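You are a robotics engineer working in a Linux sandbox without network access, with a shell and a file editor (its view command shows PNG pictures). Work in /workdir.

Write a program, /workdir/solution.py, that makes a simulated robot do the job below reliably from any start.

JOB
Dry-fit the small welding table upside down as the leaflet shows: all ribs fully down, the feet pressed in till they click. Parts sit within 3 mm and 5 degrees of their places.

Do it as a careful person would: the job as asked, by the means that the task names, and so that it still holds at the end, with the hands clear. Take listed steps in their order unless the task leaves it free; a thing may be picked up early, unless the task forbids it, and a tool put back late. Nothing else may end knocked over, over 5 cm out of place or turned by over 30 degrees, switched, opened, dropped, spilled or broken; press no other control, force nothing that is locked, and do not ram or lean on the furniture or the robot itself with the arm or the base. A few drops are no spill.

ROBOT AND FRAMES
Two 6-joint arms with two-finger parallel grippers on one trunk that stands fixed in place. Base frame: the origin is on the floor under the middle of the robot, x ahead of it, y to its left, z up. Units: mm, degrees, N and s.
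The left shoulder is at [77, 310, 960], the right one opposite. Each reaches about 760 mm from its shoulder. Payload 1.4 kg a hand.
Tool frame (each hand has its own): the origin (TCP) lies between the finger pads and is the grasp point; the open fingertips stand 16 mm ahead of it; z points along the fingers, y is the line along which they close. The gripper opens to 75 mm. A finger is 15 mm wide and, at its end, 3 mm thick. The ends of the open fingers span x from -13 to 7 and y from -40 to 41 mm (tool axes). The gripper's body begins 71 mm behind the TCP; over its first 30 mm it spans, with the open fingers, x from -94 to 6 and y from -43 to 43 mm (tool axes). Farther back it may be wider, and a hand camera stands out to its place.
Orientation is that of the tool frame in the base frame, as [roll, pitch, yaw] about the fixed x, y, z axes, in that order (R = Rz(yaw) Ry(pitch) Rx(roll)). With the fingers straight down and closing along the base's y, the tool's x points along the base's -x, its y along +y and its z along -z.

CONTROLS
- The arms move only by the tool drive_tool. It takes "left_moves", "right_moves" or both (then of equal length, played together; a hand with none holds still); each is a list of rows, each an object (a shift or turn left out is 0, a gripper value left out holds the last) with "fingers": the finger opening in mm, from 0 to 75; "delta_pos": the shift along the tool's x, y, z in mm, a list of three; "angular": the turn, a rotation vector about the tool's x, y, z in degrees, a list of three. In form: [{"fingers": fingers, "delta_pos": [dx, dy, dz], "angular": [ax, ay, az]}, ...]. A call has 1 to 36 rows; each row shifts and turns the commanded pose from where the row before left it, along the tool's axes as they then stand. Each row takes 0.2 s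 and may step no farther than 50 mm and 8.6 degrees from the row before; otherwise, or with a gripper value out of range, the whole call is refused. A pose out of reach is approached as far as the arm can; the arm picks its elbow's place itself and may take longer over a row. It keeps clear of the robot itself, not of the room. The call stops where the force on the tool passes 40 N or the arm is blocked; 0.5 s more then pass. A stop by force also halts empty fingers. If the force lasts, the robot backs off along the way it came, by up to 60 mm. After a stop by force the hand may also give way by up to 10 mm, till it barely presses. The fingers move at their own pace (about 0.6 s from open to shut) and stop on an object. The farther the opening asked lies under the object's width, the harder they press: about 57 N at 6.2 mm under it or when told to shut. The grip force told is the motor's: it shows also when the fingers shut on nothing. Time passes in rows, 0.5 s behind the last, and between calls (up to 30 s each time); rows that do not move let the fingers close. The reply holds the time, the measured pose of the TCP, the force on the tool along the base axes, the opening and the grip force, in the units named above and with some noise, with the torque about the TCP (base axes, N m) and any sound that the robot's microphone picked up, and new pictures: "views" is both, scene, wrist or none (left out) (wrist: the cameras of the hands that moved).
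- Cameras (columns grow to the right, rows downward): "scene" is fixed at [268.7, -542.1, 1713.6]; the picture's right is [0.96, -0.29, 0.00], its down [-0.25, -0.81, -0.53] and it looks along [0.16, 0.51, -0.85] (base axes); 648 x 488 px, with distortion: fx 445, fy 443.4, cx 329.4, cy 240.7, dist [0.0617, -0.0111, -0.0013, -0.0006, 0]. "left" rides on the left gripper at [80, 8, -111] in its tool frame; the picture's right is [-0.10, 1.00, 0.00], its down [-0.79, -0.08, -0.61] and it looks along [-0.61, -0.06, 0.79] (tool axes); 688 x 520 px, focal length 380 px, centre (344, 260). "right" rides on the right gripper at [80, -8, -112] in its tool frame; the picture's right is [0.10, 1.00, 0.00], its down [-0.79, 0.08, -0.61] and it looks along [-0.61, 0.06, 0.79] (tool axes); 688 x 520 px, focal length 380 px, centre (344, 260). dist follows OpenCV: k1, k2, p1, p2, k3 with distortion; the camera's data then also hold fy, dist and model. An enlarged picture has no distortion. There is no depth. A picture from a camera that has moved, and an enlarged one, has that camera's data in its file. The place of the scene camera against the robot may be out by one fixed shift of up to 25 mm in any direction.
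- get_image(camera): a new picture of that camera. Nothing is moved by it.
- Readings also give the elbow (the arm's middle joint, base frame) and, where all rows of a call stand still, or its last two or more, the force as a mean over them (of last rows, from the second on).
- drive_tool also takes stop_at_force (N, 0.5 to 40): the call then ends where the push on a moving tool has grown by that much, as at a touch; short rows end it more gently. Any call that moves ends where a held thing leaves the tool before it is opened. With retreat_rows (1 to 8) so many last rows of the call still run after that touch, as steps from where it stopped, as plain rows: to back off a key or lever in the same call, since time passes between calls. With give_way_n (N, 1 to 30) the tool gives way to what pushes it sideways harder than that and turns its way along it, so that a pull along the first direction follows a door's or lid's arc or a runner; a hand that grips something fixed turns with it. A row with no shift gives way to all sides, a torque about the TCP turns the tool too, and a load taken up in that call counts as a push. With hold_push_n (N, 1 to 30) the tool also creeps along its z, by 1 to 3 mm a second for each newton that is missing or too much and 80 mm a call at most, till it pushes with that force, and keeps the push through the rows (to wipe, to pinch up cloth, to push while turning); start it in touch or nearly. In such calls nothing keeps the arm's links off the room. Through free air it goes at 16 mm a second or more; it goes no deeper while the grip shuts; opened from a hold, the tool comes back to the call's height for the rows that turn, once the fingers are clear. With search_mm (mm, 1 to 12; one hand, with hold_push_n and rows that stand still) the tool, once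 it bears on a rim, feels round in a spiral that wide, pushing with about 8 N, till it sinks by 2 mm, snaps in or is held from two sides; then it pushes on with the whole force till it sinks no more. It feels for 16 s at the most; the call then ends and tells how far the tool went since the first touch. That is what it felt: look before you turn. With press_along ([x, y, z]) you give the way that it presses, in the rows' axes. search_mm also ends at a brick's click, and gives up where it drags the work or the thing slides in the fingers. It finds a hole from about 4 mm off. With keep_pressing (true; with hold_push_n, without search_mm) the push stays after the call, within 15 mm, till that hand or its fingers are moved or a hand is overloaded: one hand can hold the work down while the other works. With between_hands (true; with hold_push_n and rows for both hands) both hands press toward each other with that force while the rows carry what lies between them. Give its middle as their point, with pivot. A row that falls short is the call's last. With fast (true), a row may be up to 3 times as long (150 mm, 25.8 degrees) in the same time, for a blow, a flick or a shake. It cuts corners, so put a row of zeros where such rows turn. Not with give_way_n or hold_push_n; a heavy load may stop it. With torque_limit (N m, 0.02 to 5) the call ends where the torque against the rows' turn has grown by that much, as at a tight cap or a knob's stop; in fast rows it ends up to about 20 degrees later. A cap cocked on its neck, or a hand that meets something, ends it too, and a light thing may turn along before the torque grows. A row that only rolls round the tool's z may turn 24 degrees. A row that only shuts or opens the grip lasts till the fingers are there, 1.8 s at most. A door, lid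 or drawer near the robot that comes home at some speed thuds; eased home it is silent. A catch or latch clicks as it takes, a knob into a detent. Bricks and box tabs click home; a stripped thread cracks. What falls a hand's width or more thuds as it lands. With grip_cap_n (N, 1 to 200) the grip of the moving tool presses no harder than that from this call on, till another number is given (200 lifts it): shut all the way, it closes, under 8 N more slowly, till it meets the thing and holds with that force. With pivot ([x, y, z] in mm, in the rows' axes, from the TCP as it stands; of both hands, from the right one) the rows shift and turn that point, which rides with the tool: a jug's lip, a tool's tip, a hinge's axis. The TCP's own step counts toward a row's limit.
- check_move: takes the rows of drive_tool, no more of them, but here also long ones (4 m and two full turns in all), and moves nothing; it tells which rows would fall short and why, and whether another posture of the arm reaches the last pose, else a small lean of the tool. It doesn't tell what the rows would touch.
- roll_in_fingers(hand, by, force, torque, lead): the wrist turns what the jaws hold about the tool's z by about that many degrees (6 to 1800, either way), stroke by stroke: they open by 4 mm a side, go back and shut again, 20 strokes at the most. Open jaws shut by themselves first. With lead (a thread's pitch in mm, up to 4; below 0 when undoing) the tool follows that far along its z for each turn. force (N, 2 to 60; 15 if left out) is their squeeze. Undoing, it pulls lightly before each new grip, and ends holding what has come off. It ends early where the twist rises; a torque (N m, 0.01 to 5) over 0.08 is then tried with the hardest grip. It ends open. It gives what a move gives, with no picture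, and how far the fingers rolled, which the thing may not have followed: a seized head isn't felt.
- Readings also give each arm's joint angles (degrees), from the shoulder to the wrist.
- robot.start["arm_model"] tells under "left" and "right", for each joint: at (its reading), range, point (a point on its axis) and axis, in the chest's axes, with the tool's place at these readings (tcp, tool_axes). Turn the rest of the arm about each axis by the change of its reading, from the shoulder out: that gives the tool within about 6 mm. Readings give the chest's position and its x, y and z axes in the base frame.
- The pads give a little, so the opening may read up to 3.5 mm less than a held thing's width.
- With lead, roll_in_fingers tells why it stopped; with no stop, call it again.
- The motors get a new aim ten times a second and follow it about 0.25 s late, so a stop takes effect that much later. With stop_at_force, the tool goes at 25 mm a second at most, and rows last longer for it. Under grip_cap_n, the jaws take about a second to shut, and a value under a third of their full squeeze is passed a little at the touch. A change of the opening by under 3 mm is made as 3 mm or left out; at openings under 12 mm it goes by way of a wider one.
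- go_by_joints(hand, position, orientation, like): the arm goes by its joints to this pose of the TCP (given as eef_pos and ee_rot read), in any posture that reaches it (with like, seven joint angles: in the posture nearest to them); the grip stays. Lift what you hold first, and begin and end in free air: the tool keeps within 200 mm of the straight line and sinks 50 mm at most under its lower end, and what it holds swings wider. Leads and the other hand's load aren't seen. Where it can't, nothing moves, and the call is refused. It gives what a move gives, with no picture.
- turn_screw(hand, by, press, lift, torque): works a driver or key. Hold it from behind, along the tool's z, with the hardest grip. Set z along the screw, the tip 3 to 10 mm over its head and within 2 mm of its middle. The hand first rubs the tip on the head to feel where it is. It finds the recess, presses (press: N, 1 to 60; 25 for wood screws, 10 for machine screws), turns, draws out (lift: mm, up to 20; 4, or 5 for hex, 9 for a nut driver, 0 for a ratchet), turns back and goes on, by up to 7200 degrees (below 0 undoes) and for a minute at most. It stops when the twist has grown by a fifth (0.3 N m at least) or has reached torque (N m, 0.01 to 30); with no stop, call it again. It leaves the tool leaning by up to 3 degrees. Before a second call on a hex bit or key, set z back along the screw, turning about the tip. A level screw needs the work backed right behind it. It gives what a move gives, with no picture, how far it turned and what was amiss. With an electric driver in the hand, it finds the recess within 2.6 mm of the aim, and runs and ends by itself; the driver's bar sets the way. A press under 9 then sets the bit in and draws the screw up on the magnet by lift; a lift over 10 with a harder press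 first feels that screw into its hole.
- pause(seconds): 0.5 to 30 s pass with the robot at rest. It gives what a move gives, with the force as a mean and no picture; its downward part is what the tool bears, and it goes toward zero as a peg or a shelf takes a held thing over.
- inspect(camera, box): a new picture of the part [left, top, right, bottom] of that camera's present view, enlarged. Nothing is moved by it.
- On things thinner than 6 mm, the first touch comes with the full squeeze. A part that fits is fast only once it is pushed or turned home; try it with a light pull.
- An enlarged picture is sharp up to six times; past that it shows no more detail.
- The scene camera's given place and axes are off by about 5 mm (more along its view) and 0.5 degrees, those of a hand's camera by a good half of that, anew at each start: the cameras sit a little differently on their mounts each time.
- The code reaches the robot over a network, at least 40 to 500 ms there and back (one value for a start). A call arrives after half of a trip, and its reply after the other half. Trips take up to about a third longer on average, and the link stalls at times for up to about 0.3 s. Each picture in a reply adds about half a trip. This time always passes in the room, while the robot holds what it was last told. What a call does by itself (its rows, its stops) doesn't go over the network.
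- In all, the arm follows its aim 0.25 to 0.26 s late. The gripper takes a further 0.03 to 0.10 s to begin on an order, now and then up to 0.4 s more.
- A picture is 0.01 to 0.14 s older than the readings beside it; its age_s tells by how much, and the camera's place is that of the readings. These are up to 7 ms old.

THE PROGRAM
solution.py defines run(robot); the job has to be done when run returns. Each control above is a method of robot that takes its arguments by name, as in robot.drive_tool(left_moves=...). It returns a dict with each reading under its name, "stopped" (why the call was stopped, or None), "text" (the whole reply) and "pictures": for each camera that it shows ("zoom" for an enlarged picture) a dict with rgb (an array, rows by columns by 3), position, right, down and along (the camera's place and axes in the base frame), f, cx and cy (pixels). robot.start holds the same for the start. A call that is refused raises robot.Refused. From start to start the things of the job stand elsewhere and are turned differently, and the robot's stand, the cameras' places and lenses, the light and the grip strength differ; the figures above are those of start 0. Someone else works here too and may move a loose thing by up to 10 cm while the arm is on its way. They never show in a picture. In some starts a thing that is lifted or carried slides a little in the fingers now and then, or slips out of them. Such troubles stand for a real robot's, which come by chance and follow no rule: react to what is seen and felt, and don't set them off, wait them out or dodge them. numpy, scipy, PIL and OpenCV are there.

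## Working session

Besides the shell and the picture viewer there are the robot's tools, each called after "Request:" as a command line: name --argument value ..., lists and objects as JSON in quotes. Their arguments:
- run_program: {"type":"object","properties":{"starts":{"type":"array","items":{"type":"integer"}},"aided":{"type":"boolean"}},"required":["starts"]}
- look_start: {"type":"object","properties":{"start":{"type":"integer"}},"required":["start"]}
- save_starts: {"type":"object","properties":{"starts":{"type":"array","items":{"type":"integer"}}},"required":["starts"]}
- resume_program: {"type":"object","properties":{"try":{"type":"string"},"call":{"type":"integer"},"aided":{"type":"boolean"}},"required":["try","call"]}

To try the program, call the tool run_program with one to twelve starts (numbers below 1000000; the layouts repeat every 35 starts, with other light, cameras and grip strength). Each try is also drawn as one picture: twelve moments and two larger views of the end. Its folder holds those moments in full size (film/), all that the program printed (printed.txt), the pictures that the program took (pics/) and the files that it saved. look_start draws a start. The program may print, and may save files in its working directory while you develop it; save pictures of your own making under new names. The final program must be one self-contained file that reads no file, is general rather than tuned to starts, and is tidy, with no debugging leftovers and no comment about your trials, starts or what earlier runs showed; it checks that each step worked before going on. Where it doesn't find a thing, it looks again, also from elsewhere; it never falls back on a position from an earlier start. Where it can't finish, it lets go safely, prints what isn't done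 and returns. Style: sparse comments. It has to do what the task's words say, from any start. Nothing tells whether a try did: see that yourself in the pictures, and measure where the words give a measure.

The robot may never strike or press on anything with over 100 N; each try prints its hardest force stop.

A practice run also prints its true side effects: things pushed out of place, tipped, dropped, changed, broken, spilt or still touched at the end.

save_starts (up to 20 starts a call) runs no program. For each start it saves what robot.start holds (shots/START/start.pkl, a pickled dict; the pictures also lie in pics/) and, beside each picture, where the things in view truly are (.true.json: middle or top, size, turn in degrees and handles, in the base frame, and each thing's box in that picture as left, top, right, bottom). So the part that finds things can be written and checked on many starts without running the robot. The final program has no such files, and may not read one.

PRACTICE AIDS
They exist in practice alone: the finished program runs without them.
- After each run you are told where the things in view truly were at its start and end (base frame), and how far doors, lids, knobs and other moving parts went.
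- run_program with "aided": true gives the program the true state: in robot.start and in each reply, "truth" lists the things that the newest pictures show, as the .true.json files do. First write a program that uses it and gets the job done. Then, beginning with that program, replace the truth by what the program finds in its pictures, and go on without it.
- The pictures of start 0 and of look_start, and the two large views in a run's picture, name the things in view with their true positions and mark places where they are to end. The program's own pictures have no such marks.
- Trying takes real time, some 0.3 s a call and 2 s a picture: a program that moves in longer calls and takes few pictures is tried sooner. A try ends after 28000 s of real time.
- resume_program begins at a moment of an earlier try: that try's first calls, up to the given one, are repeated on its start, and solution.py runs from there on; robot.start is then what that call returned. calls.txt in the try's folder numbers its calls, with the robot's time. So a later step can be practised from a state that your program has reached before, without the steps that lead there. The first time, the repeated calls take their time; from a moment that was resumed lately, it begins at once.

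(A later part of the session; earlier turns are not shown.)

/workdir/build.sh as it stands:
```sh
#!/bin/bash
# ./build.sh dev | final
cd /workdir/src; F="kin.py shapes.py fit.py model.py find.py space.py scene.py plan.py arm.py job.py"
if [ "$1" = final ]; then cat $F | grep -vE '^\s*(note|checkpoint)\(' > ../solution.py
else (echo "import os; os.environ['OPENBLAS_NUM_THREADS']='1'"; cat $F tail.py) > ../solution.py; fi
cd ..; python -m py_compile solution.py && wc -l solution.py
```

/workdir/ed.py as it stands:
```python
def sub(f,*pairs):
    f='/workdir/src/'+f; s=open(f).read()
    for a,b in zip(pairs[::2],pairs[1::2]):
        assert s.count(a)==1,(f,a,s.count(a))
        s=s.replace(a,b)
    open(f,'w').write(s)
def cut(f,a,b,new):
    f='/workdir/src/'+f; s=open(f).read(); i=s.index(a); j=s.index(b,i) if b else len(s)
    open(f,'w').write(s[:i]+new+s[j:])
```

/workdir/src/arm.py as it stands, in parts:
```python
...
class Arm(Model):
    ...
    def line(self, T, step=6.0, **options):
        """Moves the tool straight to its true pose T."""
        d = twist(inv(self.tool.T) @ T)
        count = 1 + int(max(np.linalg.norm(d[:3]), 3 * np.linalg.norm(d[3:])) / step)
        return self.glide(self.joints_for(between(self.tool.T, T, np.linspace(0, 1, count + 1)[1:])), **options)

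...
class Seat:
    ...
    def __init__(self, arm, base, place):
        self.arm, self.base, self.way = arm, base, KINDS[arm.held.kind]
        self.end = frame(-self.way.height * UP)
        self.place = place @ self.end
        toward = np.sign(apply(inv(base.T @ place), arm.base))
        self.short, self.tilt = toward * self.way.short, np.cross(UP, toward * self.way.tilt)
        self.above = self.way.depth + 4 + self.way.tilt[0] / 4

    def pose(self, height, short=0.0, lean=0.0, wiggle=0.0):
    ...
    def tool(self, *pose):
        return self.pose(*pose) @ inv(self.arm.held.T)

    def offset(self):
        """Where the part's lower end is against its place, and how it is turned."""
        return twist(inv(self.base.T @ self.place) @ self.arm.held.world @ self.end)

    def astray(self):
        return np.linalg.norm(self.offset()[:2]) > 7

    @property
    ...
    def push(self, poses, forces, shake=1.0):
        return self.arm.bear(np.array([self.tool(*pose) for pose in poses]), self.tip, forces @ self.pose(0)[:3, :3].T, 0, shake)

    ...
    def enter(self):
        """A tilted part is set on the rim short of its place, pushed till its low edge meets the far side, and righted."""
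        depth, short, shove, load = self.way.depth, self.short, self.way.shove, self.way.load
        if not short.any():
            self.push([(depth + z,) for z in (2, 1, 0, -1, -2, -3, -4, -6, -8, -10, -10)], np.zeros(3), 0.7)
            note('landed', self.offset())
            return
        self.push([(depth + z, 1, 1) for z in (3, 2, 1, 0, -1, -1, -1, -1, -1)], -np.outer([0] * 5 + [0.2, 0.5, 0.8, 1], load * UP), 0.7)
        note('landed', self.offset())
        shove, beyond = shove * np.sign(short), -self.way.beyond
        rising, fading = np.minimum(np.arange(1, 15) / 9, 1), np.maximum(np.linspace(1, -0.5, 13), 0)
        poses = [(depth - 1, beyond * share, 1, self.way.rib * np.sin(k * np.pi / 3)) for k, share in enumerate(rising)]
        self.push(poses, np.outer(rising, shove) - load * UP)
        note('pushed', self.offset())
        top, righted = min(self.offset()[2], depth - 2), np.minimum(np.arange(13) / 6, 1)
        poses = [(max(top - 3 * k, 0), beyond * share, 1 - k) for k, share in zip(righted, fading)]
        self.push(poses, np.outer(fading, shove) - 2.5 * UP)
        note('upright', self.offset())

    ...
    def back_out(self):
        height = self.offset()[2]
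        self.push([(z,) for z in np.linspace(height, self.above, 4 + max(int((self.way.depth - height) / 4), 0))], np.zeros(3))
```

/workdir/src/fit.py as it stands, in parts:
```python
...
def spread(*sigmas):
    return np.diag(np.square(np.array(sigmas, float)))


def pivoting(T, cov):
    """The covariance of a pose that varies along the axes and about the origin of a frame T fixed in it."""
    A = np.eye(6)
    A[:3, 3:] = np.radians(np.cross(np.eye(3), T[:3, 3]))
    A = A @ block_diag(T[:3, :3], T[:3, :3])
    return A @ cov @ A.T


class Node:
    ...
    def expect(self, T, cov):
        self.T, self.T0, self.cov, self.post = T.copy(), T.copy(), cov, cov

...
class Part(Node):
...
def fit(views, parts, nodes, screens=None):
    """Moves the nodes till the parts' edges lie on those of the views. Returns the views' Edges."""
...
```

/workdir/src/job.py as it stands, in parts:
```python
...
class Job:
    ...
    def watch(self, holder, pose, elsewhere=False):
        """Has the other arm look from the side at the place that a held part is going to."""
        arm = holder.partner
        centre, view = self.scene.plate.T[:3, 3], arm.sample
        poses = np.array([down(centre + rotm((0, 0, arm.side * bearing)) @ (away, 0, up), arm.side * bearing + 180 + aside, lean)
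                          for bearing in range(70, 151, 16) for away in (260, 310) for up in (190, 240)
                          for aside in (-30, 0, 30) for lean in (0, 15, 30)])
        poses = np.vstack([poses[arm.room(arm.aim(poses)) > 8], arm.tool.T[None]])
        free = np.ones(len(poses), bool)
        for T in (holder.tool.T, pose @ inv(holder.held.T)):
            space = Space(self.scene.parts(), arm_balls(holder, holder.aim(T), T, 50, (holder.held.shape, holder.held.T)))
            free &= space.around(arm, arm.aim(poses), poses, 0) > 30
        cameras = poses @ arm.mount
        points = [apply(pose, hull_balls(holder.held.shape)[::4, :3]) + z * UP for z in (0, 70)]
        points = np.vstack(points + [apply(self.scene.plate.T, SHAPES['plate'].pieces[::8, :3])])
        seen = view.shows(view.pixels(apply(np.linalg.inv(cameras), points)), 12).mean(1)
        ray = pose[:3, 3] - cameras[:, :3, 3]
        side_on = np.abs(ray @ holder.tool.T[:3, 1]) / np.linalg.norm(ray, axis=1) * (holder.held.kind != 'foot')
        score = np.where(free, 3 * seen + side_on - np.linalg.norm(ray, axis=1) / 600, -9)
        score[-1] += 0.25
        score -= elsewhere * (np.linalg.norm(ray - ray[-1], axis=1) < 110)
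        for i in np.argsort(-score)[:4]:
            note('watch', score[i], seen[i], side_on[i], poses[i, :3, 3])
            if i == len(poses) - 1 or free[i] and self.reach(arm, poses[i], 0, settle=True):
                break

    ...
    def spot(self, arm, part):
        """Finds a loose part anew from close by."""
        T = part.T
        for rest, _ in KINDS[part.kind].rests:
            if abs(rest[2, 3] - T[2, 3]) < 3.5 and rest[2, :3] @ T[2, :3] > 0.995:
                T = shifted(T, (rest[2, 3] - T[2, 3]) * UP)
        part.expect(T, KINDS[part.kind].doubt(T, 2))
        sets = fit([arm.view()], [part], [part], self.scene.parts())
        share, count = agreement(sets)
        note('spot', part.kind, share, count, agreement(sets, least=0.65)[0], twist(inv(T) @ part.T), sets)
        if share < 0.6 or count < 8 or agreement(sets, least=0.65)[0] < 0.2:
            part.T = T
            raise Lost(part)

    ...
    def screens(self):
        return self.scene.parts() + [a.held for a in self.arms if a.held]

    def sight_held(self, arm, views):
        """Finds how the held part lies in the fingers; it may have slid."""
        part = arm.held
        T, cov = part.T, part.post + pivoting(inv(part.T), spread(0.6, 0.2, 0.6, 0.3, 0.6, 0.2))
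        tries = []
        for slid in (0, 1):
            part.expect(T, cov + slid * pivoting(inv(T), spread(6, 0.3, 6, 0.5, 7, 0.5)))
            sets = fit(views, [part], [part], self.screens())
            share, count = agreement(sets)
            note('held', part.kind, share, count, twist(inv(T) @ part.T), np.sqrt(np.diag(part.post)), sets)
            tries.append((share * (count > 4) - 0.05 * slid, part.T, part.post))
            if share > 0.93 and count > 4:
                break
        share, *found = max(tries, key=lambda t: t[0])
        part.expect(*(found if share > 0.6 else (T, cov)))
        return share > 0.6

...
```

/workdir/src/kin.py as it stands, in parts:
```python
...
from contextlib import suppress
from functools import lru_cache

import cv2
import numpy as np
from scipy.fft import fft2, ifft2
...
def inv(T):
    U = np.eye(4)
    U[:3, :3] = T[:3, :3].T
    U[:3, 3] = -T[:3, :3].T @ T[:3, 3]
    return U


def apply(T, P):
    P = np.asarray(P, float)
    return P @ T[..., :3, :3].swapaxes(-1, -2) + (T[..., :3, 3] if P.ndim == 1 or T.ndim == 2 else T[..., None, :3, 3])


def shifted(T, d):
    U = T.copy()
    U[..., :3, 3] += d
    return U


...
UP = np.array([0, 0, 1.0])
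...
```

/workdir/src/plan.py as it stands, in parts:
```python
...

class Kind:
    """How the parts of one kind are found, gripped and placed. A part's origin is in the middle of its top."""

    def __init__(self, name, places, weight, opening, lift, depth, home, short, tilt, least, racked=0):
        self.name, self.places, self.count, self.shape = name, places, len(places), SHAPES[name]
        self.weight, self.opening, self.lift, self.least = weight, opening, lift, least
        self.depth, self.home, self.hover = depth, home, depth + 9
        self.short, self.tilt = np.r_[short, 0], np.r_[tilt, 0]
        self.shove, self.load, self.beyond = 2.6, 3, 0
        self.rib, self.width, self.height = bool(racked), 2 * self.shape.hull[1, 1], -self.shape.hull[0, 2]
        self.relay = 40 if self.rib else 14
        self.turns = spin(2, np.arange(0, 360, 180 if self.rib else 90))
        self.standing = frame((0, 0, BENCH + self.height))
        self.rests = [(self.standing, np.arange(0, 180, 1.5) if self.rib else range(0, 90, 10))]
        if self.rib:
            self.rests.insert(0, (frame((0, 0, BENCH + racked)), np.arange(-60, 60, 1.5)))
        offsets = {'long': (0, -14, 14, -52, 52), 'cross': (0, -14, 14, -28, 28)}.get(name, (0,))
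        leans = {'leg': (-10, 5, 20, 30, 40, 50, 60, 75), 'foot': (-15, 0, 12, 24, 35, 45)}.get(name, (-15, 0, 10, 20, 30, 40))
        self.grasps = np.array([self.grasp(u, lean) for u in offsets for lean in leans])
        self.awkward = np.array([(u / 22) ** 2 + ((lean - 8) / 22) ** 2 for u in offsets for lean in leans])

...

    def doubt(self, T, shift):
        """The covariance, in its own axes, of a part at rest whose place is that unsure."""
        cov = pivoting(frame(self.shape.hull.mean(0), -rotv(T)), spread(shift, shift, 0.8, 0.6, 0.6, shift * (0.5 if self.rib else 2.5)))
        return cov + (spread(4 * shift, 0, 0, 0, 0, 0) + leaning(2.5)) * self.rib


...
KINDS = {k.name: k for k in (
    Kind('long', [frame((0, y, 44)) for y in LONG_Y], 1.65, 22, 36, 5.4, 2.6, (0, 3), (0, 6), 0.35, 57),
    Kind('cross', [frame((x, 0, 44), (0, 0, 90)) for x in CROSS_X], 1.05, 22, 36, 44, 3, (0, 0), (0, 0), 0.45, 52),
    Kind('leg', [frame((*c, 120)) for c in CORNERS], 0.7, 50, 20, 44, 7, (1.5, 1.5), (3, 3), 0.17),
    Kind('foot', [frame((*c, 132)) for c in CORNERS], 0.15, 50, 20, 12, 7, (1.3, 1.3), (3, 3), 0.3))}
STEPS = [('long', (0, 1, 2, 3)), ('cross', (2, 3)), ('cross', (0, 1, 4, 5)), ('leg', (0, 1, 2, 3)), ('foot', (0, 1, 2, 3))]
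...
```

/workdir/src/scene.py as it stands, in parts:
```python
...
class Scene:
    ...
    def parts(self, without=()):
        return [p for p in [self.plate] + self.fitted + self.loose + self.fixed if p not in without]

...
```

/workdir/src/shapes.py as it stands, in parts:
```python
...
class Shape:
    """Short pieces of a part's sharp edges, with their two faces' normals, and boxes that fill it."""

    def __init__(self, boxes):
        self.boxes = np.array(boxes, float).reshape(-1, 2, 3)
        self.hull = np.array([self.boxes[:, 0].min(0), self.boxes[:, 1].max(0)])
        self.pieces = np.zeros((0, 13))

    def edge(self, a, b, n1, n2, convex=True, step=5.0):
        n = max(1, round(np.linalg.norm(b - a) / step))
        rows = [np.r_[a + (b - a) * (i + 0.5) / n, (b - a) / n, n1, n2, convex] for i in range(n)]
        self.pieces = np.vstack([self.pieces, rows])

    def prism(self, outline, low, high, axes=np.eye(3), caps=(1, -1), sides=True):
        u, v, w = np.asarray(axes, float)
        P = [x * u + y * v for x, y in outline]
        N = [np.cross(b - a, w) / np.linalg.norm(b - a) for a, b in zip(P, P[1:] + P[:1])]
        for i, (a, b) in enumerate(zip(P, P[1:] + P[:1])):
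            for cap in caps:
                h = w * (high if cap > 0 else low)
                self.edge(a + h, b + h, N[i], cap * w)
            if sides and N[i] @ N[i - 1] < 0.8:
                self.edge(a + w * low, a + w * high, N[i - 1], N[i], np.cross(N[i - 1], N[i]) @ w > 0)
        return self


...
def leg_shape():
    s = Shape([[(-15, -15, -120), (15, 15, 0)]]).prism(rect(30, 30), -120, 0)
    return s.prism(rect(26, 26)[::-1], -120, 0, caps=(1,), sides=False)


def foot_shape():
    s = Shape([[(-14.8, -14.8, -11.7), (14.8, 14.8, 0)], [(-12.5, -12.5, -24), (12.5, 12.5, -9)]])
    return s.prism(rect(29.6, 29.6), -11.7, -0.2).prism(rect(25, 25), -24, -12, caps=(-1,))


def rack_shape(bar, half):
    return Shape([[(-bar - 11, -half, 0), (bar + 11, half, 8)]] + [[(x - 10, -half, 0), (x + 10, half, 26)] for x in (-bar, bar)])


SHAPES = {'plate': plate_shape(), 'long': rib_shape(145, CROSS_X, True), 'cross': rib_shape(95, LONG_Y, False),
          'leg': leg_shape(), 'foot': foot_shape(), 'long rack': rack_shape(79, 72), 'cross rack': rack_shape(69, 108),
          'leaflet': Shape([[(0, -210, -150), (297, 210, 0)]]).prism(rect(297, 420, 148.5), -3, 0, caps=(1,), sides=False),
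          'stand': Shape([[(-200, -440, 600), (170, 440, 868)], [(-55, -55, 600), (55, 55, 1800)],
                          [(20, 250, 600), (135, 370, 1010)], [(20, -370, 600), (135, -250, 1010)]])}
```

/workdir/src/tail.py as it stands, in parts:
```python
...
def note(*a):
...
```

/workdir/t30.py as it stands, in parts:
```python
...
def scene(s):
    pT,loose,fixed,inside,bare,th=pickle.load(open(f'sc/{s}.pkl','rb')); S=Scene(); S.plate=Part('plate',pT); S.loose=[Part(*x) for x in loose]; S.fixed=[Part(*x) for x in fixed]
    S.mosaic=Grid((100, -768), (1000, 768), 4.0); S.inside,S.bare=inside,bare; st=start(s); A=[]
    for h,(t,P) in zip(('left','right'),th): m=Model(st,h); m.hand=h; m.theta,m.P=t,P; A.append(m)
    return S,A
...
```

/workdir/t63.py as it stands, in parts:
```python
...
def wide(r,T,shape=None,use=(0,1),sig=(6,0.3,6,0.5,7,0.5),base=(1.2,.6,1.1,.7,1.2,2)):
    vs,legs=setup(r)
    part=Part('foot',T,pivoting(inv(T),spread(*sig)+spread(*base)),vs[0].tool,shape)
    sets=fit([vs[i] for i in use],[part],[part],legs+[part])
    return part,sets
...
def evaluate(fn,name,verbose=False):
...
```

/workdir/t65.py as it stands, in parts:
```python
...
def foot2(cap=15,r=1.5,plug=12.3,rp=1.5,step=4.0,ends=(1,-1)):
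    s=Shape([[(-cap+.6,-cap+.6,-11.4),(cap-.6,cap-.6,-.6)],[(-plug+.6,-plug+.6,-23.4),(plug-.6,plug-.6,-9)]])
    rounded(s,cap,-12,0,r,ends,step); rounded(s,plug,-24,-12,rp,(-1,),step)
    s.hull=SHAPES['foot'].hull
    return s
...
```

```bash
cd /workdir && head -12 src/kin.py && python - <<'EOF'
from ed import *
sub('shapes.py','''    """Short pieces of a part's sharp edges, with their two faces' normals, and boxes that fill it."""
''','''    """Short pieces of a part's edges, with their two faces' normals, and boxes that fill it."""
    CONCAVE, CONVEX, ROUND = range(3)
''',
'''    def edge(self, a, b, n1, n2, convex=True, step=5.0):
''','''    def edge(self, a, b, n1, n2, form=CONVEX, step=5.0):
''',
'''(b - a) / n, n1, n2, convex] for''','''(b - a) / n, n1, n2, form] for''',
'''np.cross(N[i - 1], N[i]) @ w > 0)
        return self
''','''self.CONVEX if np.cross(N[i - 1], N[i]) @ w > 0 else self.CONCAVE)
        return self

    def rounded_box(self, middle, half, radius):
        """Rounded edges show only where they are the outline. Each is made of two, with a chamfer between them."""
        inner = np.array(half) - radius
        for (u, v, w), a, b in product(permutations(np.eye(3)), (-1, 1), (-1, 1)):
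            at = middle + (a * u + b * v) * inner + radius * (0.96 * a * u + 0.4 * b * v)
            self.edge(at - w * inner, at + w * inner, a * u, a * u + b * v, self.ROUND)
        return self
''',
'''def rack_shape(''','''def foot_outline():
    s = Shape([[(-14.3, -14.3, -11.4), (14.3, 14.3, -0.6)], [(-11.7, -11.7, -23.4), (11.7, 11.7, -9)]])
    return s.rounded_box((0, 0, -6), (14.9, 14.9, 6), 1.8).rounded_box((0, 0, -16), (12.3, 12.3, 8), 1.5)


def rack_shape(''',
"""'leg': leg_shape(), 'foot': foot_shape(), 'long rack'""","""'leg': leg_shape(), 'foot': foot_shape(), 'held foot': foot_outline(),
          'long rack'""")
sub('plan.py','''short, tilt, least, racked=0):''','''entry, least, racked=0):''',
'''        self.depth, self.home, self.hover = depth, home, depth + 9
        self.short, self.tilt = np.r_[short, 0], np.r_[tilt, 0]
        self.shove, self.load, self.beyond = 2.6, 3, 0
''','''        self.depth, self.home, self.hover, self.entry = depth, home, depth + 9, entry
''',
'''    def doubt(self, T, shift):''','''    def doubt(self, T, shift, lengthwise=4):''',
'''spread(4 * shift, 0''','''spread(lengthwise * shift, 0''',
'''2.6, (0, 3), (0, 6), 0.35''','''2.6, Entry((0, 1, 0), 3, 6, 0, 2.6, 3), 0.35''',
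'''3, (0, 0), (0, 0), 0.45''','''3, Entry((0, 0, 0), 0, 0, 0, 0, 0), 0.45''',
'''7, (1.5, 1.5), (3, 3), 0.17''','''7, Entry((1, 1, 0), 1.5, 3, 0, 2.6, 3), 0.17''',
'''7, (1.3, 1.3), (3, 3), 0.3)''','''7, Entry((1, 1, 0), 2.5, 7, 8, 3, 2), 0.3)''',
'''class Kind:''','''class Entry(NamedTuple):
    """A part is set on the rim short of its place and tilted, then shoved along these axes and aimed beyond the place."""
    axes: tuple
    short: float
    tilt: float
    beyond: float
    shove: float
    load: float


class Kind:''')
sub('kin.py','from functools import lru_cache\n','from functools import lru_cache\nfrom itertools import permutations, product\nfrom typing import NamedTuple\n')
sub('arm.py','''        toward = np.sign(apply(inv(base.T @ place), arm.base))
        self.short, self.tilt = toward * self.way.short, np.cross(UP, toward * self.way.tilt)
        self.above = self.way.depth + 4 + self.way.tilt[0] / 4
''','''        entry = self.way.entry
        self.toward = np.sign(apply(inv(base.T @ place), arm.base)) * entry.axes
        self.short, self.tilt = self.toward * entry.short, np.cross(UP, self.toward * entry.tilt)
        self.above = self.way.depth + 4 + entry.axes[0] * entry.tilt / 4
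''',
'''        depth, short, shove, load = self.way.depth, self.short, self.way.shove, self.way.load
        if not short.any():
''','''        depth, entry, load = self.way.depth, self.way.entry, self.way.entry.load
        if not entry.short:
''',
'''shove * np.sign(short), -self.way.beyond''','''entry.shove * self.toward, -entry.beyond / entry.short''')
sub('job.py',"""KINDS[part.kind].doubt(T, 2))""","""KINDS[part.kind].doubt(T, 2, 0))""",
""" * (holder.held.kind != 'foot')
""","""
""",
"""        tries = []
        for slid in (0, 1):
            part.expect(T, cov + slid * pivoting(inv(T), spread(6, 0.3, 6, 0.5, 7, 0.5)))
            sets = fit(views, [part], [part], self.screens())
""","""        slide = pivoting(inv(T), spread(6, 0.3, 6, 0.5, 7, 0.5)) + spread(20, 0, 0, 0, 0, 0) * KINDS[part.kind].rib * (len(views) - 1)
        outline, tries = Part(part.kind, np.eye(4), None, part, SHAPES.get('held ' + part.kind)), []
        for slid in (0, 1):
            part.expect(T, cov + slid * slide)
            sets = fit(views, [outline], [part], self.scene.parts() + [outline])
""",
"- 0.05 * slid","- 0.07 * slid")
EOF
sed -n 1,45p src/exp_enter.py | grep -n "short" ; cat > t73.py <<'EOF'
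from t65 import *
evaluate(lambda r,T: wide(r,T,SHAPES['held foot']),'wide')
evaluate(lambda r,T: wide(r,T,foot2(plug=12.3,cap=14.9,r=1.8,step=5)),'wide')
EOF
python t73.py
```

```text
from collections import Counter
from contextlib import suppress
from functools import lru_cache

import cv2
import numpy as np
from scipy.fft import fft2, ifft2
from scipy.linalg import block_diag
from scipy.sparse.csgraph import dijkstra
from scipy.spatial import cKDTree
from scipy.spatial.distance import cdist
from scipy.spatial.transform import Rotation as Rot
5:        way.tilt, way.short, way.beyond, way.shove, way.load = np.r_[p[0], p[0], 0], np.r_[p[1], p[1], 0], p[2] / p[1], p[3], p[4]
25:                    note('TRIAL', part.kind, i, seat.offset()[2], err * np.r_[np.sign(seat.short[:2]), 1], np.degrees(np.arccos(-seat.tool(0)[2, 2])))
wide lat med 0.32 p90 1.41 p97 4.07 >2mm 0.071 z p90 1.35 share 0.91 p10 0.82 count 28
wide lat med 0.28 p90 1.38 p97 3.97 >2mm 0.071 z p90 1.49 share 0.91 p10 0.82 count 28
```

```bash
cd /workdir && cat > t74.py <<'EOF'
import glob,re,numpy as np
np.set_printoptions(precision=1,suppress=True,linewidth=200)
ok=[];bad=[]
for f in sorted(glob.glob('runs/038_*/log.txt')):
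    last={}
    for l in open(f):
        w=l.replace('[',' ').replace(']',' ').split()
        if w[2:3] and w[2] in('landed','pushed','upright'): last[w[2]]=np.array(w[3:6],float)
        if w[2:4]==['TRIAL','foot'] and w[4] in('2','3'):
            (ok if float(w[5])<7 else bad).append(np.r_[last['landed'],last['pushed'],last['upright'],float(w[5])])
ok=np.array(ok); print(len(ok),np.percentile(np.hypot(ok[:,3],ok[:,4]),[50,90,100]),np.percentile(ok[:,5],[0,50,90,100]),np.percentile(np.hypot(ok[:,6],ok[:,7]),[50,90,100]))
print(np.array(bad))
EOF
python t74.py
```

```text
154 [ 8.  10.1 55.8] [-1.6 10.2 12.8 14.3] [ 2.2  3.6 27.9]
[[  3.7   3.5  13.2  -3.9  -6.5  10.6  -4.1  -6.5   9.8   9.8]
 [  1.6   0.4  10.3   0.6   0.   10.    0.3  -1.8  10.5  10.5]
 [  0.5   1.5   9.8   0.4   1.2   9.7  -2.9  -1.2   9.3   9.3]
 [  2.9   2.9  12.3   0.2   0.7  12.   -3.2  -4.2  11.3  11.3]
 [  2.3   2.7  12.1  -0.5   0.6  12.2  -4.1  -2.   10.9  10.9]
 [  3.   -1.9  13.4  -7.2   9.6  12.8  -3.1   2.2  10.1  10.1]
 [  2.6  -1.2  10.2  -4.7   7.8  11.1  -5.6   4.7   8.    8. ]
 [  2.6  -3.2  14.2  -3.6   6.8  13.6   0.8   0.1  10.5  10.5]
 [  3.1  -3.2  12.8 -11.7  14.5  10.9  -3.    3.7   9.    9. ]
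 [  3.3   4.5  13.   -2.2  -6.5  15.    0.3  -0.6  12.6  12.6]
 [  2.4  -2.7  12.5 -12.2  12.9  10.5  -5.3   6.1   9.    9. ]
 [  3.7  -3.8  13.5  -6.2   5.8  12.    3.1  -0.5  10.9  10.9]
 [  3.6   3.9  12.8  -1.8  -7.6  14.1  -1.1  -2.4  11.8  11.8]
 [  2.8  -3.   13.   -5.6   9.7  12.3  -3.1   3.2   9.7   9.7]
 [  2.1  -2.5  12.9  -9.9  12.8  11.   -4.6   1.9   9.3   9.3]
 [  2.6  -3.2  12.9  -6.4   9.2  12.3  -4.9   2.3   9.7   9.7]
 [  1.1  -2.4  12.4 -11.9  13.9  10.8  -3.1   2.9   9.4   9.4]
 [  3.3   3.6  13.2  -4.4  -7.6  14.4  -1.8   0.5  12.2  12.2]]
```

```bash
cd /workdir && cat >> t74.py <<'EOF'
print(ok[np.hypot(ok[:,3],ok[:,4])>11])
EOF
python t74.py | tail -12
```

```text
 [  3.7  -3.8  13.5  -6.2   5.8  12.    3.1  -0.5  10.9  10.9]
 [  3.6   3.9  12.8  -1.8  -7.6  14.1  -1.1  -2.4  11.8  11.8]
 [  2.8  -3.   13.   -5.6   9.7  12.3  -3.1   3.2   9.7   9.7]
 [  2.1  -2.5  12.9  -9.9  12.8  11.   -4.6   1.9   9.3   9.3]
 [  2.6  -3.2  12.9  -6.4   9.2  12.3  -4.9   2.3   9.7   9.7]
 [  1.1  -2.4  12.4 -11.9  13.9  10.8  -3.1   2.9   9.4   9.4]
 [  3.3   3.6  13.2  -4.4  -7.6  14.4  -1.8   0.5  12.2  12.2]]
[[  1.4  -2.9  11.4  -7.5   9.   11.   -2.4   2.2   1.    1. ]
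 [ -0.6   1.   10.3 -39.8 -28.2  -0.8 -11.6  -5.7  -6.2  -6.2]
 [ -0.9   0.7   9.3 -45.4 -32.5  -1.6 -12.   -6.5  -5.8  -5.8]
 [  2.1  -1.1  11.1 -29.8  39.5   1.  -10.2  26.   -5.2  -5.2]
 [  1.1   1.3   9.7 -33.3  43.8   0.5 -11.7  23.9  -5.   -5. ]]
```

```bash
cd /workdir && python - <<'EOF'
from ed import *
sub('arm.py','''    def astray(self):
        return np.linalg.norm(self.offset()[:2]) > 7
''','''    def astray(self, by=7):
        return np.linalg.norm(self.offset()[:2]) > by
''',
'''        note('pushed', self.offset())
''','''        note('pushed', self.offset())
        if self.astray(22):
            return
''',
'''        height = self.offset()[2]
        self.push([(z,) for z in np.linspace(height, self.above, 4 + max(int((self.way.depth - height) / 4), 0))], np.zeros(3))
''','''        height = self.offset()[2]
        if self.astray(15):
            self.arm.line(shifted(self.arm.tool.T, (self.above + 3 - height) * UP), step=4)
        else:
            self.push([(z,) for z in np.linspace(height, self.above, 4 + max(int((self.way.depth - height) / 4), 0))], np.zeros(3))
''')
EOF
echo '{"most":12}' > conf.json; ./build.sh dev; cat S
```

```text
2454 solution.py
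#!/bin/bash
# S run : one line a start
for d in /workdir/runs/$(printf %03d $1)_start*; do f=$d/log.txt
echo "${d##*start}: ins $(grep -c ' seen ' $f) snap $(grep -c 'heard: snap' $f) hops $(grep -c HOP $f) stops $(grep -c 'passed its limit' $f) $(grep -E 'TROUBLE|CRASH' $f | sed -E 's/^([0-9]+) [0-9]+ (TROUBLE )?/\1:/; s/Trouble//; s/Traceback.*//; s/<<.*//' | cut -c1-50 | tr '\n' ' ') $(grep END $f)"; done
```

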